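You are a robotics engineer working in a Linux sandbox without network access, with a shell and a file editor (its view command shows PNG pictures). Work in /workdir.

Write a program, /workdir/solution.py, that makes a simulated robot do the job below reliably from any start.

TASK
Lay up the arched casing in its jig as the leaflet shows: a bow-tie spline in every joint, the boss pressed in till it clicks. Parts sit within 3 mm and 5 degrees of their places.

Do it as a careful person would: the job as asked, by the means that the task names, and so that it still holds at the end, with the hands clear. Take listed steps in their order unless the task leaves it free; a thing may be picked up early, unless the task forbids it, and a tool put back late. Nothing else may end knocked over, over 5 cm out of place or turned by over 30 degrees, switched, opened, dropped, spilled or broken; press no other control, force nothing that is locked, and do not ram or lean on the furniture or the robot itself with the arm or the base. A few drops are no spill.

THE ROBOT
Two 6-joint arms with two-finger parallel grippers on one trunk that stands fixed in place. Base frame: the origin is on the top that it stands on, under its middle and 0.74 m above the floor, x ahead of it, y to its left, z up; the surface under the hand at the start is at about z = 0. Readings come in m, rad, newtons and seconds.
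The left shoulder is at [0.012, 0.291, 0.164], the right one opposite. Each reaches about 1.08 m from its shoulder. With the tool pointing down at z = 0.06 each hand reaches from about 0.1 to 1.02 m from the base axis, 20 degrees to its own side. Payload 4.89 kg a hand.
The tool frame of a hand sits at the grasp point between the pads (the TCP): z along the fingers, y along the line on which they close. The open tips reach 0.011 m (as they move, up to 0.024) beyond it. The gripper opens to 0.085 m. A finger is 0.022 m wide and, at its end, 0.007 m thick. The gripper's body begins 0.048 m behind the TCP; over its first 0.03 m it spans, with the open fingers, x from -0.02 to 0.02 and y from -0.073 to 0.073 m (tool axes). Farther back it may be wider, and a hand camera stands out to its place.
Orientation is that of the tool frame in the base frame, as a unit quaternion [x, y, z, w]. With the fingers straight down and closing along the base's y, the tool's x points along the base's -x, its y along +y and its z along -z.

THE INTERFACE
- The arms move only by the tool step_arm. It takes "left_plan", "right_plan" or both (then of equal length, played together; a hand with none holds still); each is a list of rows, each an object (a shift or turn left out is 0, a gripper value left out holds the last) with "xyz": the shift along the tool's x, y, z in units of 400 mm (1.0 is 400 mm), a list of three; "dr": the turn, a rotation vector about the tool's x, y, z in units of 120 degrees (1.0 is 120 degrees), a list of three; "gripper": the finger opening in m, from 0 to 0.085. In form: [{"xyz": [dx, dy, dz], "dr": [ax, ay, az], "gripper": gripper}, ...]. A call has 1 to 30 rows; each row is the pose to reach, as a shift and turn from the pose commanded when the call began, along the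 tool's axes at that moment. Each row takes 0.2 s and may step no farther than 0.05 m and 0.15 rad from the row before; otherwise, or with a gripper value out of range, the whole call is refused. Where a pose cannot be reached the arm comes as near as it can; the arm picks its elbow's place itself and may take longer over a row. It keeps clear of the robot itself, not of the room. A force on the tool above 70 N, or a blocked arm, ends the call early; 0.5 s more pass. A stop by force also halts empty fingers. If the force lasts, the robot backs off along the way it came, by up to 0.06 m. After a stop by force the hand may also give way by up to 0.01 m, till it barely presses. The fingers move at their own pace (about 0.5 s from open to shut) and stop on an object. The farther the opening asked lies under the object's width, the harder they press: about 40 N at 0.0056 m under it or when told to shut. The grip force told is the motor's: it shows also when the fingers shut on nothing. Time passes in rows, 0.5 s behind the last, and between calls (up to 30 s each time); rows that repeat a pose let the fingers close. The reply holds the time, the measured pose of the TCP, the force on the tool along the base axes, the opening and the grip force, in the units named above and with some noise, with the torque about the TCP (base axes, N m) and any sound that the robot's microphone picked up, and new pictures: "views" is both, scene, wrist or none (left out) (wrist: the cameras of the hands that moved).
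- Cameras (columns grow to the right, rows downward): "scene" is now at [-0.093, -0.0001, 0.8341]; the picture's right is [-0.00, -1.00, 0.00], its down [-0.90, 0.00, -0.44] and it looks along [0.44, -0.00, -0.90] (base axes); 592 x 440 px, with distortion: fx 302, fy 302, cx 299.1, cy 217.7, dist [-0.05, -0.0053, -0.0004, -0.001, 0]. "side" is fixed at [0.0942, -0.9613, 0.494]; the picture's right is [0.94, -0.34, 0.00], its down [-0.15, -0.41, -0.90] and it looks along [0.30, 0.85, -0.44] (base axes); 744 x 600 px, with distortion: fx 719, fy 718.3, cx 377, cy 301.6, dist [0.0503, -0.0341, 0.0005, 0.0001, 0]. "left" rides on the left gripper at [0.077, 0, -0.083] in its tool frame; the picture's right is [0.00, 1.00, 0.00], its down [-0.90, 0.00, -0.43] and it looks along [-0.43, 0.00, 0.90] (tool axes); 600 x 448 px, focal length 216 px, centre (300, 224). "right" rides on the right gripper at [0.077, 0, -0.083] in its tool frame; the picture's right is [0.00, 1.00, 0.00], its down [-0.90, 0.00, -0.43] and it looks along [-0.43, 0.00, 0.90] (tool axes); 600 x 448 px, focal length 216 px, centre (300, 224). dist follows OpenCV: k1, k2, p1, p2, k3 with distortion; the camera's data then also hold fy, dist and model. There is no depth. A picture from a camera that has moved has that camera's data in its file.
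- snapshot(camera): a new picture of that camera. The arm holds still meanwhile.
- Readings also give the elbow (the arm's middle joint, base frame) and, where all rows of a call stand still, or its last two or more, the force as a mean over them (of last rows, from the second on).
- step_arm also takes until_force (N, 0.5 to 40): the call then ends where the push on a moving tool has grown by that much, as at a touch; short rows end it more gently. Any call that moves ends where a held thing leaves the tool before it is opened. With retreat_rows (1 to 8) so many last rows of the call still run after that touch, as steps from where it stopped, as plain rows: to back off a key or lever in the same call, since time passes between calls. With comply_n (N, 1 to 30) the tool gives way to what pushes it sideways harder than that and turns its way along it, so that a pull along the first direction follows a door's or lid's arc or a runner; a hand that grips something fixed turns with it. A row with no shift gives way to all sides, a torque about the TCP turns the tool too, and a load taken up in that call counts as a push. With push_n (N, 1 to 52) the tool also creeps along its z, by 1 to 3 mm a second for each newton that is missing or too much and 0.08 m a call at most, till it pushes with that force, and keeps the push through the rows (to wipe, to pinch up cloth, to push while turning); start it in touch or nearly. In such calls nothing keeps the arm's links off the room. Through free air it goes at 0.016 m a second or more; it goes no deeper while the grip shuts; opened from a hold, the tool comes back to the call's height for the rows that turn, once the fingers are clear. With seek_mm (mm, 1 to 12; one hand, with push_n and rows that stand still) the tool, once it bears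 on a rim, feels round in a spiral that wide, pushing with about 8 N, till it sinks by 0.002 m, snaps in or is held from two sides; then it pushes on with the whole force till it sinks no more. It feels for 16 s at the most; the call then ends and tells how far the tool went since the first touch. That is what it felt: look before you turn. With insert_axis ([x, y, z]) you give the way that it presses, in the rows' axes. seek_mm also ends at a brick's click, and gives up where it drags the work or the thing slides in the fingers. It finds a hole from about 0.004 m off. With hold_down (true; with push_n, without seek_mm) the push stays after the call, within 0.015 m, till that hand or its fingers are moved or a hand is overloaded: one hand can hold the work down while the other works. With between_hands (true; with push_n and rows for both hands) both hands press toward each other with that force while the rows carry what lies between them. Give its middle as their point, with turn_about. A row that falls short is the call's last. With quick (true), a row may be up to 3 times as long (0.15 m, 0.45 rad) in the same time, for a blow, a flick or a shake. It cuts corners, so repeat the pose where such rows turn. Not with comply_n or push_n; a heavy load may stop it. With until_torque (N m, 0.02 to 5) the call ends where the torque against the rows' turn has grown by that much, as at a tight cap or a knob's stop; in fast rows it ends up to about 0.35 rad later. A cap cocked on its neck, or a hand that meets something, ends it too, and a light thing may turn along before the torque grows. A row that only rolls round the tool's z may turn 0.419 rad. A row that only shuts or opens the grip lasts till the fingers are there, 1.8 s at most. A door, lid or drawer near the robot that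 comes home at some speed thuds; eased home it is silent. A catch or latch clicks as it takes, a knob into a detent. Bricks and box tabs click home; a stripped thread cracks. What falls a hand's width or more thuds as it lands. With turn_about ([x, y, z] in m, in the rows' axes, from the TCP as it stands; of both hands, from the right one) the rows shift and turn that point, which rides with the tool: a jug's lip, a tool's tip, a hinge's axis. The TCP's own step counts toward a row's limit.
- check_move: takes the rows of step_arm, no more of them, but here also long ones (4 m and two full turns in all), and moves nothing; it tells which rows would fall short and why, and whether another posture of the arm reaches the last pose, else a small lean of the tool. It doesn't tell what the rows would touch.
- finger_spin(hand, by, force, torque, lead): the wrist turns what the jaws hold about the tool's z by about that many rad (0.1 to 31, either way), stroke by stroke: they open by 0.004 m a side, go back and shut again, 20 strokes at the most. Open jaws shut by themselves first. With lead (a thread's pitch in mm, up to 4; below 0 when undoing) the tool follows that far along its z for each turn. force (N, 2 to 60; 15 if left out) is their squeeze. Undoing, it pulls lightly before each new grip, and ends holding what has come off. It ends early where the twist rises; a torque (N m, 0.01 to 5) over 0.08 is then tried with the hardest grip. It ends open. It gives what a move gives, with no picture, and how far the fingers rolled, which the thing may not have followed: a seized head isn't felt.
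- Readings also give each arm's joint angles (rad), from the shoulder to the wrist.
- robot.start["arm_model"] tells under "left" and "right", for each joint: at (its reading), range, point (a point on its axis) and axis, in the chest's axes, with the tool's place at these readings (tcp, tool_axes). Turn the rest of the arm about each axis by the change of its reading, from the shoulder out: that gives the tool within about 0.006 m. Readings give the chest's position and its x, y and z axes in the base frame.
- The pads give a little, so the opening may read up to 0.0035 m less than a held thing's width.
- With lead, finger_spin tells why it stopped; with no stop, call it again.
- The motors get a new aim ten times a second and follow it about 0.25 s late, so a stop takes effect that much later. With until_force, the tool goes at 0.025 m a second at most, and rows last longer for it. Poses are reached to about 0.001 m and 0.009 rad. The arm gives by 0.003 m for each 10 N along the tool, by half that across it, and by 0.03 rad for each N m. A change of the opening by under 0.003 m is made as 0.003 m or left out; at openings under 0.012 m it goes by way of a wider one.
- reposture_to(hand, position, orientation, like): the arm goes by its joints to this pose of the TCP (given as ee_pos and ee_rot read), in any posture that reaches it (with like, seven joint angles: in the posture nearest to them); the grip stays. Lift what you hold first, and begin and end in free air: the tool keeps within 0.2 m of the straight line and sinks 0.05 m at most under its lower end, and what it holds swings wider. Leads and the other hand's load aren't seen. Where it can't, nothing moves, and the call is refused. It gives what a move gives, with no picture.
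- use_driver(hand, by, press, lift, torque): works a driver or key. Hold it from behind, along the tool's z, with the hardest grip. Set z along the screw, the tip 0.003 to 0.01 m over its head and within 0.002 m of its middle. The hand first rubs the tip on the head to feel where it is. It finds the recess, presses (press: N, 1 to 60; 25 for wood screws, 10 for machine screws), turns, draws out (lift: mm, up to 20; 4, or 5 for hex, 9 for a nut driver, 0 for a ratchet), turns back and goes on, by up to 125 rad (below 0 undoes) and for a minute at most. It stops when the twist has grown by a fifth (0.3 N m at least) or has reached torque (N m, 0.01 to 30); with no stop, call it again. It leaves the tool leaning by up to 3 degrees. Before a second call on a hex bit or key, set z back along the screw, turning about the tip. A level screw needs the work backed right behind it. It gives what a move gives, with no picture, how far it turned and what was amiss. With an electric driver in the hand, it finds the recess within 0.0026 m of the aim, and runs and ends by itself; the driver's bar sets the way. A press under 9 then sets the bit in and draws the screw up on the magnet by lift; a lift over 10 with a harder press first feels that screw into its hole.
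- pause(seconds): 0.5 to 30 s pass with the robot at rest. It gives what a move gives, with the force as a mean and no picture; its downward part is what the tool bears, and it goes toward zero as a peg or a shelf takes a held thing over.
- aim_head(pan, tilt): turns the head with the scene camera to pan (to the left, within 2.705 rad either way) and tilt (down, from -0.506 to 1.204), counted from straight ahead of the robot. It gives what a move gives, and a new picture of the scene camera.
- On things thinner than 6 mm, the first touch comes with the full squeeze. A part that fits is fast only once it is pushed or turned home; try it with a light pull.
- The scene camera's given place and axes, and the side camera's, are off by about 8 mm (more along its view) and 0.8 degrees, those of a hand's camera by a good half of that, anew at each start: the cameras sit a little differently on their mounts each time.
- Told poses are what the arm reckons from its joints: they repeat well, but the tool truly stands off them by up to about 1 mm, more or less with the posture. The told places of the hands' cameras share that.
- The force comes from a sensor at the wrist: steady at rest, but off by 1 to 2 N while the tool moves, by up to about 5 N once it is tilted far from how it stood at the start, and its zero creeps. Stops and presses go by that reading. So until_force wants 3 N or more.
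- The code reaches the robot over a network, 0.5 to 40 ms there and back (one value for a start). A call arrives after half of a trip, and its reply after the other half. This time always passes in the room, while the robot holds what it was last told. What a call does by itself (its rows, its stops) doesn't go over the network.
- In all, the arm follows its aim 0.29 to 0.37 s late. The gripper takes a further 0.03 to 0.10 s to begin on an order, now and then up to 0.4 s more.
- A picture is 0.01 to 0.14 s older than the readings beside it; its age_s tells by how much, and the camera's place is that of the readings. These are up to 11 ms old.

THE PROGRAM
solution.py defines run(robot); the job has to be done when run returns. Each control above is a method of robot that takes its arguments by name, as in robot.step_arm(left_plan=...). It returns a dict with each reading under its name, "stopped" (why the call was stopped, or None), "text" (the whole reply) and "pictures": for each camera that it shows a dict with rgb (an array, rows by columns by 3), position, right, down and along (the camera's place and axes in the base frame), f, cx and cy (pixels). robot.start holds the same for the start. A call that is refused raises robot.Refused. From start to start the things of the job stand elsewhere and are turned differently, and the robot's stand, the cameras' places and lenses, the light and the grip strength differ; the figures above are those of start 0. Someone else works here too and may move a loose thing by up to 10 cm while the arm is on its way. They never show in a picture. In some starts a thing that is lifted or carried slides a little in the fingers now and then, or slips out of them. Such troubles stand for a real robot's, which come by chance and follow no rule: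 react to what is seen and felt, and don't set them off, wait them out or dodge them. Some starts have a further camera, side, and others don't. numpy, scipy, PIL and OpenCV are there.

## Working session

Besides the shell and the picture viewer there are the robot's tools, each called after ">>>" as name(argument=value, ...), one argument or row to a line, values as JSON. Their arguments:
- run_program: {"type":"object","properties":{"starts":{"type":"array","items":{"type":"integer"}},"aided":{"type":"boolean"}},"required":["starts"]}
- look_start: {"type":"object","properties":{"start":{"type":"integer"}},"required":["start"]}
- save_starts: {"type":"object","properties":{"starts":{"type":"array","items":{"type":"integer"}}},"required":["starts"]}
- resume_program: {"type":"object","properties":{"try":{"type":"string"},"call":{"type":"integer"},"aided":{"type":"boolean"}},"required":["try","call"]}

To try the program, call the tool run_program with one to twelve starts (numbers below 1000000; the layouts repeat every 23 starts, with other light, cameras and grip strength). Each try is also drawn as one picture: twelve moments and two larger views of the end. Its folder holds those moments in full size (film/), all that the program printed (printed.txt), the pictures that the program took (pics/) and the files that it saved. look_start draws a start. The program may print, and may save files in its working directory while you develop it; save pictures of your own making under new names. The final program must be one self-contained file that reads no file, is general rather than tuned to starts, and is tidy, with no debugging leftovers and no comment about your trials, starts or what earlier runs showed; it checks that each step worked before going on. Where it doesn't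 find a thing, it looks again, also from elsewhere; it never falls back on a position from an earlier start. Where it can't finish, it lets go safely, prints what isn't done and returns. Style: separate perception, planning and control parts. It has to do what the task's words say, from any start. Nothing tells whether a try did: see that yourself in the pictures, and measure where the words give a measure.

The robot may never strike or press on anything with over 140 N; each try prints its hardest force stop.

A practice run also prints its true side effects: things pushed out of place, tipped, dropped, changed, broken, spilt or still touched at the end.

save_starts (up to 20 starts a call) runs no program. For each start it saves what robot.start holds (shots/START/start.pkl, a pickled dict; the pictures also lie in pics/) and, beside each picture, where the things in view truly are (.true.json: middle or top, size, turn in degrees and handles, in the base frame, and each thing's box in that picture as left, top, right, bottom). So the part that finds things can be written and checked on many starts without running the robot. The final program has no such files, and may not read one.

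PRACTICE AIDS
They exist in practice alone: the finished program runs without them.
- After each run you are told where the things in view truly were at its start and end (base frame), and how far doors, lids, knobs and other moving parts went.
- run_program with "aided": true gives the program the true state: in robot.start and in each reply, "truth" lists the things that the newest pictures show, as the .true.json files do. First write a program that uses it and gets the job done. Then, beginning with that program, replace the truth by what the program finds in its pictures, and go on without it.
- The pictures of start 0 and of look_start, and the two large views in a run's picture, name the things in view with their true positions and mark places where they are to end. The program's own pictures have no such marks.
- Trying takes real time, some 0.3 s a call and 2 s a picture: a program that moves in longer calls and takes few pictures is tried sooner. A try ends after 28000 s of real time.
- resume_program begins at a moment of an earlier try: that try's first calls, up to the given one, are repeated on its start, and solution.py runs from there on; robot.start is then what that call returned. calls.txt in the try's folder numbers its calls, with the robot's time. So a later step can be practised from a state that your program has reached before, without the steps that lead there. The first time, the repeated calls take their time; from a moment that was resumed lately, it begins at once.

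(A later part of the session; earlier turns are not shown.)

```bash
cd /workdir; cat src/70_job.py
```

```text
# ======================================================================================================
# The job
# ======================================================================================================

class Setback(Exception):
    """A step did not work, and may be tried again in another way."""


class Stuck(Exception):
    """The job cannot go on."""


class Scout:
    """Takes one hand at a time about the table, with the other parked, and keeps the map up to date."""
    HEAD_AIMS = ((0.0, 1.11), (0.3, 1.0), (-0.3, 1.0), (0.0, 0.85))
    JIG_VIEWS = np.array([[x, y, JIG_TOP] for x, y in ((0.12, 0), (0.12, 0.15), (-0.12, 0.15), (-0.12, 0))])

    def __init__(self, driver):
        self.driver, self.world, self.hand = driver, None, None
        self.mounts = {camera: np.eye(4) for camera in HANDS + ("scene",)}

    # ---- moving about --------------------------------------------------------------------------------

    def withdraw_from_start(self):
        """Raise both hands above everything, and fold the arms away."""
        for hand in HANDS:
            start = self.driver.posture(hand)
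            raised = np.r_[start[:2], max(start[2], 0.33), start[3:]]
            folded = np.r_[start[0], PARKED[1], 0.38, PARKED[3:5], start[5]]
            postures = sampled(hand, [start, raised, folded, PARKED])
            if postures is None or not self.driver.move(hand, Arm(hand, postures).tools[2::2], FASTEST, WIDEST):
                raise Stuck(f"the {hand} arm cannot be folded away")

    def use(self, hand):
        """Make a hand the working one, or none, parking the other."""
        if self.hand not in (None, hand) and not self.travel(PARKED):
            raise Setback(f"the {self.hand} arm cannot get out of the way")
        self.hand = hand

    def travel(self, posture, gap=WIDEST, load=None):
        """Bring the working hand to a posture through free space; load: the points of a part that it carries."""
        driver, hand = self.driver, self.hand
        for _ in range(3):
            path = Space(self.world, hand).path(driver.posture(hand), posture, gap, load)
            if path and driver.move(hand, path + path[-1:], FASTEST, gap if load is None else None):
                return True
            if load is not None and not driver.holding(hand):
                break
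            self.back_off(0.03, until_force=15)
        return False

    def back_off(self, distance=STANDOFF, **options):
        """Leave a part or a place: first straight up, then along the tool's way out."""
        tool = self.driver.told[self.hand]
        self.driver.move(self.hand, [moved(tool, 0.006 * UP), moved(tool, distance * way_out(tool))], 0.015, **options)

    # ---- looking -------------------------------------------------------------------------------------

    def arms(self):
        return [Arm(hand, self.driver.posture(hand), self.driver.gap(hand)) for hand in HANDS]

    def view(self, camera, picture=None, arms=None):
        blocks = [corners for arm in arms or self.arms() for corners in robot_blocks(arm, camera)]
        return View(picture or self.driver.picture(camera), self.mounts[camera], blocks + MAST_FOOT + [MAST])

    def look(self):
        """Take a picture with the working hand and bring the map up to date."""
        view = self.view(self.hand)
        self.world.read_close_view(view, self.hand)
        return view

    def look_at(self, point):
        """Look down on a point, from another side than the hand faces now."""
        for hand in sorted(HANDS, key=lambda hand: hand != self.hand):
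            postures, tools = viewpoints(Space(self.world, hand), [point], [0.2], [0, -0.3, 0.3])
            turns = np.array([norm(turn_between(self.driver.tool(hand), tool)) for tool in tools])
            for posture in postures[np.argsort(np.abs(turns - 1))[:2]]:
                self.use(hand)
                if self.travel(posture):
                    return self.look()
        raise Setback("a place cannot be looked at")

    def survey(self):
        """Find the table, the jig and the leaflet from the head, then measure the jig with both hands."""
        for pan, tilt in self.HEAD_AIMS:
            picture = self.driver.aim_head(pan, tilt)
            view = self.view("scene", picture)
            blue = view.table_warmth()
            table = None if blue is None else find_table(view, blue)
            jig, leaflet = (None if table is None else find(view, blue, table) for find in (find_jig, find_leaflet))
            if jig and leaflet:
                break
        else:
            raise Stuck("the jig or the leaflet was not found")
        self.world = World(table, jig, leaflet)
        arms = self.arms()
        shots = [(hand, shot) for hand in HANDS[::-1] for shot in self._calibrate_hand(hand)]
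        for reaches in ((12, 8, 5, 3), (3, 2, 2)):
            self.mounts["scene"] = calibrate([view], self.mounts["scene"], self.world.jig, 1e-5, reaches)[0]
            view = self.view("scene", picture, arms)
        self.world = World(find_table(view, blue), self.world.jig, find_leaflet(view, blue, table) or leaflet)
        self.world.read_overview(view)
        for hand, shot in shots:
            self.world.read_close_view(self.view(hand, *shot), hand)
        self._search_table(14)

    def _calibrate_hand(self, hand):
        """Learn how a hand's camera sits on its mount; returns the pictures taken for it."""
        self.use(hand)
        jig, shots = self.world.jig, []
        for posture in calibration_postures(Space(self.world, hand), jig):
            if self.travel(posture):
                shots.append((self.driver.picture(hand), self.arms()))
        if len(shots) < 3:
            raise Stuck(f"the {hand} hand cannot get a look at the jig")
        for reaches in ((20, 14, 10, 6, 4), (4, 3, 2, 2)):
            views = [self.view(hand, *shot) for shot in shots]
            self.mounts[hand], jig.pose, support = calibrate(views, self.mounts[hand], jig, 0.02, reaches)
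        if support < 0.45:
            raise Stuck(f"the {hand} hand's camera does not make out the jig")
        return shots

    def find_missing(self, last_seen):
        """Look for the parts that are not on the map: where one was last seen, all over the table, and on the jig."""
        world = self.world
        if last_seen is not None:
            for _ in range(2):
                self._search_about(last_seen * [1, 1, 0] + JIG_TOP * UP)
        if world.lacking():
            self.use(None)
            world.read_overview(self.view("scene"))
            self._search_table(5)
        for point in apply(world.jig.pose, self.JIG_VIEWS):
            self._search_about(point)
        self._search_table(8)

    def _search_about(self, point):
        if self.world.lacking():
            view = self.look_at(point)
            for shape in self.world.lacking():
                self.world.find_on_jig(view, shape, point)

    def _search_table(self, looks):
        """Look with the hands wherever a part is most likely to lie, till all are known."""
        for _ in range(looks):
            if not self.world.lacking():
                return
            options = [(worth * (1 if hand == self.hand else 0.5), hand, posture, shown) for hand in HANDS
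                       for worth, posture, shown in search_views(Space(self.world, hand), self.world)]
            for _, hand, posture, shown in sorted(options, key=lambda option: -option[0]):
                self.use(hand)
                if self.travel(posture):
                    self.look()
                    self.world.doubt[shown] *= 0.4
                    break


class Joiner(Scout):
    """Fills the slots one by one.

    load: the part in the fingers, as it lay before, and its carry; tried: the tool poses used for the present slot.
    """
    TRIES_PER_SLOT = 12

    def __init__(self, driver):
        super().__init__(driver)
        self.load, self.tried, self.last_seen = None, [], None

    def assemble(self):
        self.withdraw_from_start()
        self.survey()
        for slot in self.world.slots:
            self.fill(slot)

    def fill(self, slot):
        """Bring a part into a slot, by way of a free spot on the table if it cannot be taken there directly."""
        self.tried, trouble = [], "no way to it was found"
        for _ in range(self.TRIES_PER_SLOT):
            try:
                if self.load:
                    self.put_aside()
                if self.last_seen is not None or not any(part.shape is slot.shape for part in self.world.loose):
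                    last_seen, self.last_seen = self.last_seen, None
                    self.find_missing(last_seen)
                part, carry = self.choose(slot)
                if carry.kind == "drag":
                    self.drag(part, carry)
                elif carry.kind == "shift":
                    self.take(part, carry)
                    self.set_down(carry.goal)
                else:
                    self.take(part, carry)
                    self.seat(slot)
            except Setback as setback:
                trouble = setback
            if slot.part:
                return
        raise Stuck(f"at the {slot.name}, {trouble}")

    def choose(self, slot):
        """The cheapest untried carry that brings a part into a slot, or else to a better place; with its part."""
        parts = [part for part in self.world.loose if part.shape is slot.shape]
        if not parts:
            raise Setback(f"no {slot.shape.name} was found")
        all_moves = [Moves(self.world, hand, part) for part in parts for hand in HANDS]
        for direct in (True, False):
            options = []
            for moves in all_moves:
                way = norm(moves.part.middle - self.driver.tool(moves.hand)[:3, 3])
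                extra = 0.9 * (moves.hand != self.hand) + 0.5 * way - 20 * moves.part.raised
                for carries in [moves.to_slot(slot)] if direct else [moves.to_table(), moves.by_dragging()]:
                    carry = self._first_untried(carries, moves.part.pose)
                    options += [(carry.cost + extra, moves.part, carry)] if carry else []
            if options:
                return min(options, key=lambda option: option[0])[1:]
        self.tried = []
        for part in parts:
            self.look_at(part.middle)
        raise Setback(f"no {slot.shape.name} can be reached")

    def _first_untried(self, carries, *poses):
        for carry in carries:
            tools = [pose @ carry.hold for pose in (carry.goal, *poses)]
            if not any(hand == carry.hand and alike(tool, other) for hand, other in self.tried for tool in tools):
                return carry
        return None

    # ---- picking up and putting down -----------------------------------------------------------------

    def hover(self, tool, gap):
        """Bring the hand to where it can go straight in to a tool pose."""
        load = self.load and apply(inv(self.load[1].hold), self.load[0].shape.corners)
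        arrived = self.travel(posture_for(self.hand, moved(tool, STANDOFF * way_out(tool))), gap, load)
        self.check_load()
        if not arrived or not self.driver.can_reach(self.hand, [moved(tool, 0.03 * way_out(tool)), tool]):
            self.tried.append((self.hand, tool))
            raise Setback("the hand cannot get there")

    def check_load(self):
        """Notice if the carried part has left the fingers."""
        if self.load and not self.driver.holding(self.hand):
            self.lose(self.load[0].shape, self.driver.tool(self.hand)[:3, 3])
            self.back_off(0.04)
            raise Setback("a part slipped out of the fingers")

    def lose(self, shape, last_seen):
        self.load, self.last_seen = None, last_seen
        self.world.upset.add(shape)

    def approach(self, part, carry):
        """Look at a part from close by, then bring the fingers to it; returns the part as it is known now."""
        driver, hand = self.driver, carry.hand
        self.use(hand)
        self.hover(part.pose @ carry.hold, carry.opening)
        self.tried.append((hand, part.pose @ carry.hold))
        self.look()
        seen = self.world.same_part(part)
        if seen is None:
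            self.last_seen = part.middle
            raise Setback("a part is not where it was")
        if not Moves(self.world, hand, seen).has_room(carry):
            raise Setback("there is no room for the fingers")
        tool = seen.pose @ carry.hold
        driver.move(hand, [moved(tool, 0.035 * way_out(tool))])
        if not driver.move(hand, [tool], until_force=8):
            self.give_up_on(seen, "the fingers met something")
        return seen

    def give_up_on(self, part, reason):
        """Leave a part that did not feel as expected, and see how it lies."""
        self.back_off()
        self.world.upset.add(part.shape)
        self.last_seen = part.middle
        self.look()
        raise Setback(reason)

    def take(self, part, carry):
        """Grip a part and lift it."""
        part = self.approach(part, carry)
        hold = settled_hold(inv(part.pose) @ self.driver.tool(self.hand), carry.hold)
        if abs(self.driver.fingers(self.hand, 0) - carry.width) > 0.004:
            self.driver.fingers(self.hand, carry.opening)
            self.give_up_on(part, "the fingers did not shut on the part")
        self.world.loose.remove(part)
        self.load = part, carry._replace(hold=hold)
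        self.back_off()
        self.check_load()

    def let_go(self):
        """Open the fingers as far as there is room, and leave the carried part; returns its pose as felt."""
        self.check_load()
        (_, carry), self.load = self.load, None
        tool = self.driver.tool(self.hand)
        roomy = Space(self.world, self.hand).room_along(moved(tool, 0.002 * UP)[None], carry.opening)[0] > 0
        self.driver.fingers(self.hand, carry.opening if roomy else carry.width + RELEASE)
        self.back_off()
        return tool @ inv(carry.hold)

    def set_down(self, goal):
        """Stand the carried part on the table, and see how it stands."""
        part, carry = self.load
        tool = goal @ carry.hold
        self.hover(tool, carry.width)
        self.driver.move(self.hand, [moved(tool, 0.03 * way_out(tool))])
        self.driver.move(self.hand, [moved(tool, 0.003 * UP), moved(tool, -0.005 * UP)], until_force=5)
        self.let_go()
        self.expect(Thing(part.shape, goal))

    def put_aside(self):
        """Be rid of a part that could not be seated as it is held."""
        part, carry = self.load
        carry = self._first_untried(Moves(self.world, self.hand, part).to_table([carry]))
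        self.set_down(carry.goal if carry else part.pose)

    def expect(self, part):
        """Put a part on the map where the hand has left it, and check it."""
        self.world.loose.append(part)
        self.world.upset.add(part.shape)
        self.last_seen = part.middle
        self.look()

    def drag(self, part, carry):
        """Slide a part over the table, with the shut fingertips pressing on its top."""
        part = self.approach(part, carry)
        start = self.driver.tool(self.hand)[:3, 3]
        self.driver.press(self.hand, 5, 6, slide=(carry.goal - part.pose)[:3, 3] * [1, 1, 0])
        shift = (self.driver.tool(self.hand)[:3, 3] - start) * [1, 1, 0]
        self.back_off()
        self.world.loose.remove(part)
        self.expect(Thing(part.shape, moved(part.pose, shift)))

    # ---- seating -------------------------------------------------------------------------------------

    def seat(self, slot):
        """Put the carried part into its slot, and check that it sits there."""
        driver, hand, shape = self.driver, self.hand, slot.shape
        part, carry = self.load
        lift = flat(z=shape.proud)
        hold = inv(self.world.place_of(slot) @ lift) @ carry.goal @ carry.hold
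        driver.sounds.clear()
        for _ in range(3):
            self.hover(self.world.place_of(slot) @ lift @ hold, carry.width)
            view = self.view(hand)
            hold = measure_hold(view, driver.tool(hand), shape, hold, carry.width)
            if hold is None:
                raise Setback("the part cannot be made out in the fingers")
            self.load = part, carry._replace(hold=hold)
            goal = self.world.goal_for(view, slot, Thing(shape, driver.tool(hand) @ inv(hold)))
            if goal is None:
                raise Setback("the slot cannot be made out")
            tool = goal @ lift @ hold
            if Space(self.world, hand).room_along(moved(tool, 0.002 * UP)[None], carry.width)[0] < -0.002:
                raise Setback("the part has shifted too far in the fingers")
            if self.insert(shape, goal @ lift, hold):
                break
            self.back_off()
        else:
            raise Setback("the part does not go in")
        felt = self.let_go()
        if shape is BOSS and self.click_in(Thing(shape, felt)):
            slot.part = Thing(shape, self.world.place_of(slot))
        else:
            self.confirm(slot, felt)

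    def insert(self, shape, goal, hold):
        """Lower a part into its place by feel; True if it went all the way."""
        driver, hand = self.driver, self.hand

        def at(outward, above):
            return goal @ flat(0, outward, above) @ hold

        def offset():
            return (inv(goal) @ driver.tool(hand) @ inv(hold))[:3, 3]

        entry = shape.sunk - shape.proud + 0.0025
        if shape is SEGMENT:
            # A segment is a wedge: brought in from outside the arch, it clears its neighbours and lines them up.
            driver.move(hand, [at(0.01, THICK + 0.008)])
            if not driver.move(hand, [at(0.01, entry), at(0, entry)], until_force=8) and offset()[1] > 0.002:
                return False
        else:
            driver.move(hand, [at(0, entry + 0.012)])
        driver.align(hand, at(0, entry))
        driver.move(hand, [at(0, -0.001)], 0.003, until_force=10)
        self.check_load()
        if offset()[2] > 0.0015:
            driver.press(hand, 10)
        if offset()[2] > 0.0015:
            driver.press(hand, 12, seek_mm=3)
            if shape is SEGMENT:
                driver.move(hand, [moved(driver.told[hand], -offset()[0] * goal[:3, 0])], until_force=5)
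        return offset()[2] < 0.0025

    def click_in(self, boss):
        """Press the boss home with the shut fingertips; True if it clicked."""
        driver, hand = self.driver, self.hand
        options = presses(Space(self.world, hand), boss.crown, [0, 0.15, -0.15])
        if options and not self._clicked():
            _, tool = min(options, key=lambda option: option[0] + 0.3 * norm(turn_between(option[1], driver.told[hand])))
            driver.fingers(hand, 0)
            self.hover(tool, 0)
            driver.move(hand, [moved(tool, 0.012 * UP)])
            driver.align(hand, moved(tool, 0.004 * UP))
            for force in (35, 50):
                if not self._clicked():
                    driver.press(hand, force, 12)
            self.back_off()
        return self._clicked()

    def _clicked(self):
        return bool(self.driver.sounds) and self.driver.sounds[-1] != "pop"

    def confirm(self, slot, felt):
        """See whether a part sits in its slot, from a second side if the first picture leaves doubt."""
        part, seated = self.world.inspect(self.view(self.hand), slot, felt)
        if not seated:
            part, seated = self.world.inspect(self.look_at(felt[:3, 3]), slot, felt)
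        if seated:
            slot.part = part
        elif part:
            self.world.loose.append(part)
            raise Setback("the part does not sit in its slot")
        else:
            self.lose(slot.shape, felt[:3, 3])
            raise Setback("the part is not seen in its slot")

    # ---- ending --------------------------------------------------------------------------------------

    def wind_up(self):
        """Put down whatever is still held, and fold the arms away."""
        for _ in range(3):
            try:
                if self.load:
                    self.put_aside()
                return self.use(None)
            except Setback:
                continue
        if self.load:
            self.driver.move(self.hand, [moved(self.driver.told[self.hand], -0.3 * UP)], until_force=5)
            self.driver.fingers(self.hand, self.load[1].opening)
            self.back_off()


def run(robot):
    joiner = Joiner(Driver(robot))
    for step in (joiner.assemble, joiner.wind_up):
        try:
            step()
        except (Setback, Stuck, robot.Refused) as reason:
            print(f"Stopped: {reason}.")
    slots = joiner.world.slots if joiner.world else make_slots()
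    missing = [slot.name for slot in slots if not slot.part]
    print("Not done: " + ", ".join(missing) + "." if missing else "The casing is laid up, and the boss is home.")
```

```bash
cd /workdir; cat src/10_shapes.py src/20_robot.py
```

```text
"""Lay up the arched casing in its jig: keystone, imposts, segments, splines and boss, in the leaflet's order.

The file has five parts: models of the things and of the robot, perception, planning, control, and the job.
Lengths are in metres, angles in radians, and poses are 4x4 matrices in the base frame.
"""
import functools
import itertools
import re
from collections import namedtuple

import cv2
import numpy as np
from numpy.linalg import inv, norm
from scipy.spatial.transform import Rotation

HANDS = ("right", "left")
UP = np.array([0.0, 0.0, 1.0])
DEG = np.pi / 180


# ======================================================================================================
# Models: geometry, the things of the job, the robot
# ======================================================================================================

def rigid(shift=(0, 0, 0), turn=(0, 0, 0)):
    """The pose with this translation and rotation vector."""
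    pose = np.eye(4)
    pose[:3, :3] = cv2.Rodrigues(np.array(turn, float))[0]
    pose[:3, 3] = shift
    return pose


def flat(x=0.0, y=0.0, z=0.0, yaw=0.0):
    return rigid((x, y, z), (0, 0, yaw))


def moved(pose, shift):
    pose = pose.copy()
    pose[..., :3, 3] += shift
    return pose


def apply(pose, points):
    return points @ pose[..., :3, :3].swapaxes(-1, -2) + pose[..., None, :3, 3]


def unit(vectors):
    return vectors / np.maximum(norm(vectors, axis=-1, keepdims=True), 1e-12)


def turn_between(a, b):
    """The rotation vector from pose a to pose b, in a's axes."""
    return Rotation.from_matrix(a[:3, :3].T @ b[:3, :3]).as_rotvec()


def blend(a, b, share):
    return moved(a, share * (b[:3, 3] - a[:3, 3])) @ rigid(turn=share * turn_between(a, b))


def arc(radius, start, end, pieces):
    angles = np.linspace(start, end, pieces + 1)
    return radius * np.c_[np.cos(angles), np.sin(angles)]


def mirrored(outline):
    return (np.asarray(outline) * [-1, 1])[::-1]


def both_sides(half):
    return np.vstack([half, mirrored(half)])


def widened(outline, by):
    """A counter-clockwise outline with its sides moved outward."""
    sides = unit(np.roll(outline, -1, 0) - outline)
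    after = np.c_[sides[:, 1], -sides[:, 0]]
    before = np.roll(after, 1, 0)
    return outline + by * (after + before) / (1 + (after * before).sum(1))[:, None]


def at_height(outline, z):
    return np.c_[outline, np.full(len(outline), z)]


def rim(outline, z, closed=True):
    corners = at_height(outline, z)
    edges = np.stack([corners, np.roll(corners, -1, 0)], 1)
    return edges if closed else edges[:-1]


def posts(corners, low, high):
    return np.stack([at_height(corners, low), at_height(corners, high)], 1)


def block(outline, low, high):
    return np.vstack([at_height(outline, low), at_height(outline, high)])


def box(low, high):
    return np.array(list(itertools.product(*zip(low, high))), float)


def fill(image, points, value):
    """Paint the convex hull of some pixel coordinates."""
    hull = cv2.convexHull(np.clip(points, -5000, 5000).astype(np.float32))
    cv2.fillConvexPoly(image, np.round(hull * 16).astype(np.int32), value, shift=4)


# A way to hold a part: the point between the pads, the closing line's angle, the width, how awkward it is.
Grip = namedtuple("Grip", "centre angle width cost")


def with_offsets(grip, *offsets, width=None):
    """A grip, and the more awkward ones with the pads slid sideways along their faces."""
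    across = np.array([-np.sin(grip.angle), np.cos(grip.angle), 0])
    return [grip] + [Grip(grip.centre + side * by * across, grip.angle, width or grip.width, grip.cost + 4 + 2 * k)
                     for k, by in enumerate(offsets) for side in (1, -1)]


class Shape:
    """A rigid thing in its own frame, standing on z = 0.

    edges: its visible edges; layers: (outline, bottom, top), later ones replacing earlier ones;
    blocks: convex pieces that cover it; turns: the yaws that leave it alike; rests: the other ways
    it can lie; sunk: how much of it ends up hidden in its place; proud: how far above that place
    it is let go, to be pressed home.
    """
    CELL = 0.00025

    def __init__(self, name, edges, layers, blocks, grips=(), turns=(0,), rests=(), sunk=0.0, proud=0.0):
        self.name, self.edges, self.blocks = name, np.vstack(edges), blocks
        self.grips, self.turns, self.sunk, self.proud = grips, turns, sunk, proud
        self.corners = np.vstack(blocks)
        self.low, self.high = self.corners.min(0), self.corners.max(0)
        self.centre = (self.low + self.high) / 2
        self.radius = norm(self.corners - self.centre, axis=1).max()
        self.rests = [np.eye(4)] + [self._resting(turn) for turn in rests]
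        columns, rows = ((self.high - self.low)[:2] / self.CELL).astype(int) + 5
        self.bottom, self.top = np.full((2, rows, columns), -1, np.float32)
        for outline, bottom, top in layers:
            cells = np.round(self._cells(outline) * 16).astype(np.int32)
            cv2.fillPoly(self.bottom, [cells], float(bottom), shift=4)
            cv2.fillPoly(self.top, [cells], float(top), shift=4)
        self.top = cv2.erode(self.top, np.ones((3, 3), np.uint8))
        highest = np.argwhere(self.top == self.top.max()).mean(0)[::-1]
        self.crown = np.r_[self.low[:2] + (highest - 2) * self.CELL, self.top.max()]

    def _cells(self, points):
        return (points[..., :2] - self.low[:2]) / self.CELL + 2

    def _resting(self, turn):
        pose = rigid(turn=turn)
        corners = apply(pose, self.corners)
        return moved(pose, -np.r_[apply(pose, self.centre[None])[0, :2], corners[:, 2].min()])

    def hides(self, points, eye):
        """Which points this shape hides from the eye, all given in its frame."""
        rays = unit(eye - points) + 1e-9
        ends = (np.stack([self.low, self.high])[:, None] - points) / rays
        enter, leave = np.maximum(ends.min(0).max(1), 0.0008), ends.max(0).min(1)
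        near = np.flatnonzero(enter < leave)
        steps = enter[near, None] + (leave - enter)[near, None] * np.linspace(0, 1, 30) ** 1.5
        probes = points[near, None] + rays[near, None] * steps[..., None]
        column, row = np.moveaxis(np.round(self._cells(probes)).astype(int), -1, 0)
        inside = (probes[..., 2] < self.top[row, column] - 0.0002) & (probes[..., 2] > self.bottom[row, column] + 0.0002)
        hidden = np.zeros(len(points), bool)
        hidden[near] = inside.any(1)
        return hidden


JIG_TOP, JIG_FLOOR = 0.024, 0.018
INNER, MIDDLE, OUTER = 0.128, 0.154, 0.180
THICK, POCKET_FLOOR, HEAD_TOP = 0.022, 0.012, 0.030
KEY_ANGLE, SEGMENT_ANGLE = 9 * DEG, 40.5 * DEG
KEY_MIDDLE, HOLE_MIDDLE = 0.1656, 0.1885
BOSS_STEM, BOSS_TOP = 0.009, 0.0197


def pocket(mouth, inward):
    """The outline of a half bow-tie that starts at mouth and runs at the angle inward."""
    along = np.array([np.cos(inward), np.sin(inward)])
    across = np.array([along[1], -along[0]])
    return mouth + np.array([[0.006, 0], [0.0105, 0.0184], [-0.0105, 0.0184], [-0.006, 0]]) @ [across, along]


def make_jig():
    plate = both_sides([[0.2095, -0.066], [0.2095, 0.2216]])
    inner, outer = INNER - 0.0005, OUTER + 0.0005
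    recess = both_sides(np.vstack([
        arc(inner, np.arcsin(0.126 / inner), 0.004, 16),
        [[0.1235, 0.0005], [0.1235, -0.0485], [0.1845, -0.0485], [0.1845, 0.0005]],
        arc(outer, 0.004, np.arccos(0.029 / outer), 16), [[0.033, 0.2055]]]))
    mouth = widened(recess, 0.0006)
    return Shape("jig", [rim(plate, JIG_TOP), rim(plate, 0), rim(mouth, JIG_TOP - 0.0003), rim(recess, JIG_FLOOR + 0.0004)],
                 [(plate, 0, JIG_TOP), (mouth, 0, JIG_FLOOR)], [block(plate, 0, JIG_TOP)])


def make_keystone():
    def side(distance):
        return np.array([distance * np.tan(KEY_ANGLE) + 0.0001, distance - KEY_MIDDLE])

    foot, neck, crown = side(0.1262), side(0.1724), side(0.2053)
    notch = pocket(side(MIDDLE * np.cos(KEY_ANGLE)), np.pi - KEY_ANGLE)
    body, head = both_sides([foot, crown]), both_sides([neck, crown])
    flank = np.vstack([foot, notch[::-1], neck])
    hole = arc(0.0077, np.pi / 8, 2 * np.pi + np.pi / 8, 8)[:-1] + [0, HOLE_MIDDLE - KEY_MIDDLE]
    edges = [rim(np.vstack([mirrored(flank), flank]), THICK, False), rim(widened(head, -0.0003), HEAD_TOP - 0.0016),
             rim(widened(head, -0.0015), HEAD_TOP), rim(hole, HEAD_TOP), rim(body, 0.0007),
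             rim(notch, POCKET_FLOOR), rim(mirrored(notch), POCKET_FLOOR),
             posts(body[[0, 3]], 0.001, THICK - 0.001), posts(body[1:3], 0.001, HEAD_TOP - 0.001)]
    layers = [(body, 0, THICK), (head, 0, HEAD_TOP - 0.0016), (widened(head, -0.0015), 0, HEAD_TOP),
              (hole, 0, 0.02), (notch, 0, POCKET_FLOOR), (mirrored(notch), 0, POCKET_FLOOR)]
    grips = with_offsets(Grip((0, 0, 0.012), np.pi / 2, 0.079, 0), 0.008) + [Grip((0, 0.006, 0.012), 0, 0.058, 2)]
    return Shape("keystone", edges, layers, [block(body, 0, THICK), block(head, 0, HEAD_TOP)], grips,
                 sunk=JIG_TOP - JIG_FLOOR)


def make_impost():
    body = both_sides([[0.03, -0.024], [0.03, 0.024]])
    notch = pocket(np.array([0, 0.024]), -np.pi / 2)
    edges = [rim(np.vstack([body[:2], notch[::-1], body[2:]]), THICK), rim(widened(body, -0.0005), 0.0005),
             rim(notch, POCKET_FLOOR), posts(body, 0.001, THICK - 0.001), posts(notch, POCKET_FLOOR, THICK - 0.001)]
    grips = (with_offsets(Grip((0, 0, 0.011), 0, 0.060, 0), 0.012)
             + with_offsets(Grip((0, 0, 0.011), np.pi / 2, 0.048, 0.2), 0.016))
    return Shape("impost", edges, [(body, 0, THICK), (notch, 0, POCKET_FLOOR)], [block(body, 0, THICK)], grips,
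                 sunk=JIG_TOP - JIG_FLOOR)


def make_segment():
    end = (np.pi - SEGMENT_ANGLE) / 2
    outer, inner = (arc(radius, end, np.pi - end, 6) - [0, MIDDLE] for radius in (OUTER + 0.0002, INNER))
    notch = pocket((outer[0] + inner[0]) / 2, end + np.pi / 2)
    body, face = np.vstack([outer, inner[::-1]]), np.vstack([inner[0], notch[::-1], outer[0]])
    edges = [rim(np.vstack([face, outer[1:-1], mirrored(face), inner[-2:0:-1]]), THICK), rim(body, 0.001),
             rim(notch, POCKET_FLOOR), rim(mirrored(notch), POCKET_FLOOR),
             posts(body[[0, 6, 7, 13]], 0.001, THICK - 0.001)]
    layers = [(body, 0, THICK), (notch, 0, POCKET_FLOOR), (mirrored(notch), 0, POCKET_FLOOR)]
    blocks = [block(np.vstack([outer[k:k + 2], inner[k:k + 2]]), 0, THICK) for k in range(6)]
    grips = [Grip((MIDDLE * np.sin(a), MIDDLE * (np.cos(a) - 1), 0.011), np.pi / 2 - a, 0.0525, (a / (5 * DEG)) ** 2)
             for a in np.linspace(-10, 10, 5) * DEG]
    return Shape("segment", edges, layers, blocks, grips, sunk=JIG_TOP - JIG_FLOOR)


def make_spline():
    body = both_sides([[0.01, -0.018], [0.00555, 0], [0.01, 0.018]])
    edges = [rim(body, 0.0233), rim(body, 0.002), posts(body[[0, 2, 3, 5]], 0.002, 0.023)]
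    blocks = [block(body[[0, 1, 4, 5]], 0, 0.024), block(body[1:5], 0, 0.024)]
    grips = (with_offsets(Grip((0, 0, 0.012), np.pi / 2, 0.036, 0), 0.006, 0.01)
             + with_offsets(Grip((0, 0, 0.012), 0, 0.0166, 1), 0.011, width=0.02))
    return Shape("spline", edges, [(body, 0.002, 0.0233)], blocks, grips, turns=(0, np.pi),
                 rests=[(0, np.pi / 2, 0), (np.pi / 2, 0, 0)], sunk=THICK - POCKET_FLOOR)


def make_boss():
    cap, stem, dome = (arc(radius, 0, 2 * np.pi, sides)[:-1] for radius, sides in ((0.0139, 16), (0.0065, 8), (0.0051, 8)))
    grips = [Grip((0, 0, 0.014), angle, 0.027, 0) for angle in np.arange(6) * np.pi / 6]
    return Shape("boss", [rim(cap, BOSS_TOP), rim(dome, BOSS_TOP), rim(cap, BOSS_STEM), rim(stem, 0.0005)],
                 [(cap, BOSS_STEM, BOSS_TOP), (stem, 0, BOSS_TOP)],
                 [block(cap, BOSS_STEM, BOSS_TOP), block(stem, 0, BOSS_STEM)], grips,
                 turns=np.arange(12) * np.pi / 6, rests=[(50 * DEG, 0, 0), (np.pi / 2, 0, 0)], sunk=BOSS_STEM,
                 proud=0.004)


def make_leaflet():
    corners = np.array([[x, y, z] for x in (-0.21, 0.21) for y, z in ((0, 0), (0.177, 0.265), (0.193, 0))])
    return Shape("leaflet", [corners[[[0, 1], [1, 4], [4, 3], [3, 0]]]], [], [corners])


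JIG, LEAFLET = make_jig(), make_leaflet()
KEYSTONE, IMPOST, SEGMENT, SPLINE, BOSS = make_keystone(), make_impost(), make_segment(), make_spline(), make_boss()
PART_SHAPES = (SEGMENT, KEYSTONE, IMPOST, SPLINE, BOSS)


class Thing:
    """A shape at a pose, and from how far it was last measured."""

    def __init__(self, shape, pose, seen_from=np.inf):
        self.shape, self.pose, self.seen_from = shape, pose, seen_from

    @property
    def middle(self):
        return apply(self.pose, self.shape.centre[None])[0]

    @property
    def blocks(self):
        return [apply(self.pose, corners) for corners in self.shape.blocks]

    @property
    def corners(self):
        return apply(self.pose, self.shape.corners)

    @property
    def crown(self):
        return apply(self.pose, self.shape.crown[None])[0]

    @property
    def upright(self):
        return self.pose[2, 2] > 0.95

    @property
    def raised(self):
        """Whether it lies on something else than the table."""
        return self.corners[:, 2].min() > 0.008


class Slot:
    """A place in the jig: its pose in the jig's frame, the slots it joins, and the part in it, if any."""

    def __init__(self, name, shape, pose, mates=()):
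        self.name, self.shape, self.pose, self.mates, self.part = name, shape, pose, mates, None


def along_arch(by):
    """A segment's pose, in its own frame, after it has slid a short way along its recess."""
    return flat(by, 0, 0, -by / MIDDLE)


def make_slots():
    """The places in the leaflet's order."""
    def on_arch(angle, z):
        return flat(MIDDLE * np.cos(angle), MIDDLE * np.sin(angle), z, angle - np.pi / 2)

    keystone = Slot("keystone", KEYSTONE, flat(0, KEY_MIDDLE, JIG_FLOOR))
    imposts, segments, splines = [], [], []
    for side, sign, foot in (("right", 1, 0), ("left", -1, np.pi)):
        impost = Slot(f"{side} impost", IMPOST, flat(sign * MIDDLE, -0.024, JIG_FLOOR))
        lower = Slot(f"lower {side} segment", SEGMENT, on_arch(foot + sign * 0.5 * SEGMENT_ANGLE, JIG_FLOOR), [impost])
        upper = Slot(f"upper {side} segment", SEGMENT, on_arch(foot + sign * 1.5 * SEGMENT_ANGLE, JIG_FLOOR),
                     [lower, keystone])
        chain = [impost, lower, upper, keystone]
        for k, level in enumerate(("bottom", "middle", "top")):
            pose = on_arch(foot + sign * k * SEGMENT_ANGLE, JIG_FLOOR + POCKET_FLOOR) @ flat(yaw=np.pi / 2)
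            splines.append(Slot(f"{level} {side} spline", SPLINE, pose, chain[k:k + 2]))
        imposts.append(impost)
        segments += [lower, upper]
    boss = Slot("boss", BOSS, flat(0, HOLE_MIDDLE, JIG_FLOOR + HEAD_TOP - BOSS_STEM), [keystone])
    return [keystone] + imposts + segments + splines + [boss]


# An arm's posture is given by six numbers that stay well-behaved when they are interpolated: the shoulder's
# pan, the TCP's reach along the arm's plane, the TCP's height, the wrist's pitch, its yaw, and the tool's roll.
# The left arm is the mirror image of the right one.
ARM_BASE = np.array([0.06, -0.42, 0.164])
UPPER_ARM, FOREARM, WRIST_OFFSET, WRIST_LINK, TOOL_LENGTH = 0.425, 0.392, 0.134, 0.1, 0.242
JOINT_LOW = np.array([-2.93, -1.6, 0.3, -1.1, 0.3, -3.0])
JOINT_HIGH = np.array([2.93, 1.9, 2.84, 4.7, 2.84, 3.0])
SIDE = {"right": np.array([1.0, 1.0, 1.0]), "left": np.array([1.0, -1.0, 1.0])}
CAMERA_IN_TOOL = np.array([[0, -0.9026, -0.4305, 0.077], [1, 0, 0, 0], [0, -0.4305, 0.9026, -0.083], [0, 0, 0, 1]])
WIDEST, PAD_HALF_WIDTH = 0.085, 0.011
MAST_FOOT = [block(arc(0.05, 0, 2 * np.pi, 12), 0, 0.045), box((-0.09, -0.027, 0), (0.065, 0.027, 0.1))]
MAST = np.vstack([box((-0.13, -0.027, 0.08), (-0.02, 0.027, 0.1)), box((-0.2, -0.027, 0.7), (-0.12, 0.027, 0.75))])


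def arm_foot(hand):
    return ARM_BASE * SIDE[hand] * [1, 1, 0]


def _sided(hand, pose):
    flip = np.r_[SIDE[hand], 1]
    return pose * flip * flip[:, None]


def posture_for(hand, tools):
    """The postures that put the tool at these poses (not numbers where there is none)."""
    tools = _sided(hand, tools)
    x, z, tcp = tools[..., :3, 0], tools[..., :3, 2], tools[..., :3, 3] - ARM_BASE
    wrist = tcp - TOOL_LENGTH * z
    with np.errstate(invalid="ignore"):
        pan = np.arctan2(wrist[..., 1], wrist[..., 0]) - np.arcsin(WRIST_OFFSET / norm(wrist[..., :2], axis=-1))
    out = np.stack([np.cos(pan), np.sin(pan), 0 * pan], -1)
    pitch = np.arctan2(-(z * out).sum(-1), -z[..., 2])
    back = np.sin(pitch)[..., None] * UP - np.cos(pitch)[..., None] * out
    yaw = np.arccos(np.clip((z * np.cross(UP, out)).sum(-1), -1, 1))
    roll = np.arctan2((x * np.cross(z, back)).sum(-1), (x * back).sum(-1))
    return np.stack([pan, (tcp * out).sum(-1), tools[..., 2, 3], pitch, yaw, roll], -1)


class Arm:
    """One arm in a batch of postures: its tool poses, its joint angles, and its links as capsules."""
    LINKS = ("base", "shoulder", "upper arm", "forearm", "wrist 1", "wrist 2", "wrist 3", "gripper",
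             "camera", "knuckles", "finger 1", "finger 2")
    RADII = np.array([0.06, 0.04, 0.05, 0.038, 0.04, 0.04, 0.04, 0.04, 0.0, 0.031, 0.014, 0.014])

    def __init__(self, hand, postures, gap=WIDEST):
        self.hand, self.gap = hand, gap
        pan, reach, height, pitch, yaw, roll = np.atleast_2d(postures).T[..., None]
        out = np.hstack([np.cos(pan), np.sin(pan), 0 * pan])
        side = np.cross(UP, out)
        forward = np.cos(pitch) * out - np.sin(pitch) * UP
        z = np.cos(yaw) * side - np.sin(yaw) * (np.sin(pitch) * out + np.cos(pitch) * UP)
        x = -np.cos(roll) * forward - np.sin(roll) * np.cross(z, forward)
        y = np.cross(z, x)
        tcp = ARM_BASE * [1, 1, 0] + reach * out + (WRIST_OFFSET + TOOL_LENGTH * np.cos(yaw)) * side + height * UP
        wrist3 = tcp - TOOL_LENGTH * z
        wrist2 = wrist3 - WRIST_LINK * forward
        ahead, above = ((wrist2 - ARM_BASE) * out).sum(1, keepdims=True), wrist2[:, 2:] - ARM_BASE[2]
        with np.errstate(invalid="ignore"):
            bend = np.arccos((ahead ** 2 + above ** 2 - UPPER_ARM ** 2 - FOREARM ** 2) / (2 * UPPER_ARM * FOREARM))
        lean = np.arctan2(ahead, above) - np.arctan2(FOREARM * np.sin(bend), UPPER_ARM + FOREARM * np.cos(bend))
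        self.joints = np.hstack([pan, lean, bend, lean + bend - pitch, yaw, roll])
        self.reachable = ((self.joints > JOINT_LOW) & (self.joints < JOINT_HIGH)).all(1)
        tools = np.tile(np.eye(4), (len(tcp), 1, 1))
        tools[:, :3] = np.stack([x, y, z, tcp], -1)
        self.tools = _sided(hand, tools)

        shoulder, upper = ARM_BASE + 0.138 * side, np.sin(lean) * out + np.cos(lean) * UP
        elbow, wrist1 = shoulder + UPPER_ARM * upper - 0.131 * side, wrist2 - 0.127 * side
        base, spread = ARM_BASE + 0 * tcp, (np.reshape(gap, (-1, 1)) / 2 + 0.008) * y
        camera, knuckles = tcp + 0.098 * x - 0.102 * z, tcp - 0.053 * z
        links = [(base - 0.1 * UP, base + 0.02 * UP), (shoulder - 0.1 * side, shoulder + 0.02 * side),
                 (shoulder, shoulder + 0.4 * upper), (elbow, wrist1), (wrist1 - 0.02 * side, wrist1 + 0.12 * side),
                 (wrist2 - 0.01 * forward, wrist2 + 0.11 * forward), (wrist3 - 0.02 * z, wrist3 + 0.06 * z),
                 (tcp - 0.15 * z, tcp - 0.095 * z), (camera - 0.01 * y, camera + 0.01 * y),
                 (knuckles - spread, knuckles + spread),
                 (tcp + spread - 0.03 * z, tcp + spread), (tcp - spread - 0.03 * z, tcp - spread)]
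        self.links = np.nan_to_num(np.moveaxis(np.array(links), 2, 0) * SIDE[hand])


def tip_reach(gap):
    """How far the fingertips stand out beyond the TCP at an opening."""
    return np.interp(gap, [0, 0.02, 0.036, 0.05, 0.06, 0.075, 0.085],
                     [0.024, 0.0242, 0.0229, 0.0211, 0.019, 0.0148, 0.0108])


def gripper_boxes(gap):
    """The gripper as boxes (low corner, high corner) in the tool's frame: pads first, the camera last."""
    inside, tip = gap / 2, tip_reach(gap)
    finger = [((-PAD_HALF_WIDTH, inside, tip - 0.038), (PAD_HALF_WIDTH, inside + 0.007, tip)),
              ((-0.0135, inside + 0.002, tip - 0.055), (0.0135, inside + 0.018, tip - 0.028)),
              ((-0.0195, inside + 0.002, -0.09), (0.0195, inside + 0.032, tip - 0.044))]
    boxes = [np.array(corners) * [1, side, 1] for corners in finger for side in (1, -1)]
    palm = [((-0.022, -0.045, -0.09), (0.022, 0.045, -0.046)), ((-0.038, -0.038, -0.16), (0.038, 0.038, -0.06)),
            ((0.04, -0.026, -0.125), (0.11, 0.026, -0.074))]
    return boxes + [np.array(corners) for corners in palm]


def robot_blocks(arm, camera):
    """Convex pieces that cover an arm as the named camera sees it."""
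    boxes = gripper_boxes(arm.gap)[:-1 if camera == arm.hand else None]
    blocks = [apply(arm.tools[0], box(*corners)) for corners in boxes]
    ball = unit(np.vstack([box((-1, -1, -1), (1, 1, 1)), np.eye(3), -np.eye(3)]))
    elbow = np.array([arm.links[0, 2, 1], arm.links[0, 3, 0]])
    for ends, radius in zip([elbow, *arm.links[0]], (0.105, 0.08, 0.085, 0.07, 0.06, 0.06, 0.06, 0.055)):
        blocks.append(np.vstack([end + radius * ball for end in ends]))
    return blocks + [block(arm_foot(arm.hand)[:2] + arc(0.082, 0, 2 * np.pi, 12), 0, 0.1)]
```

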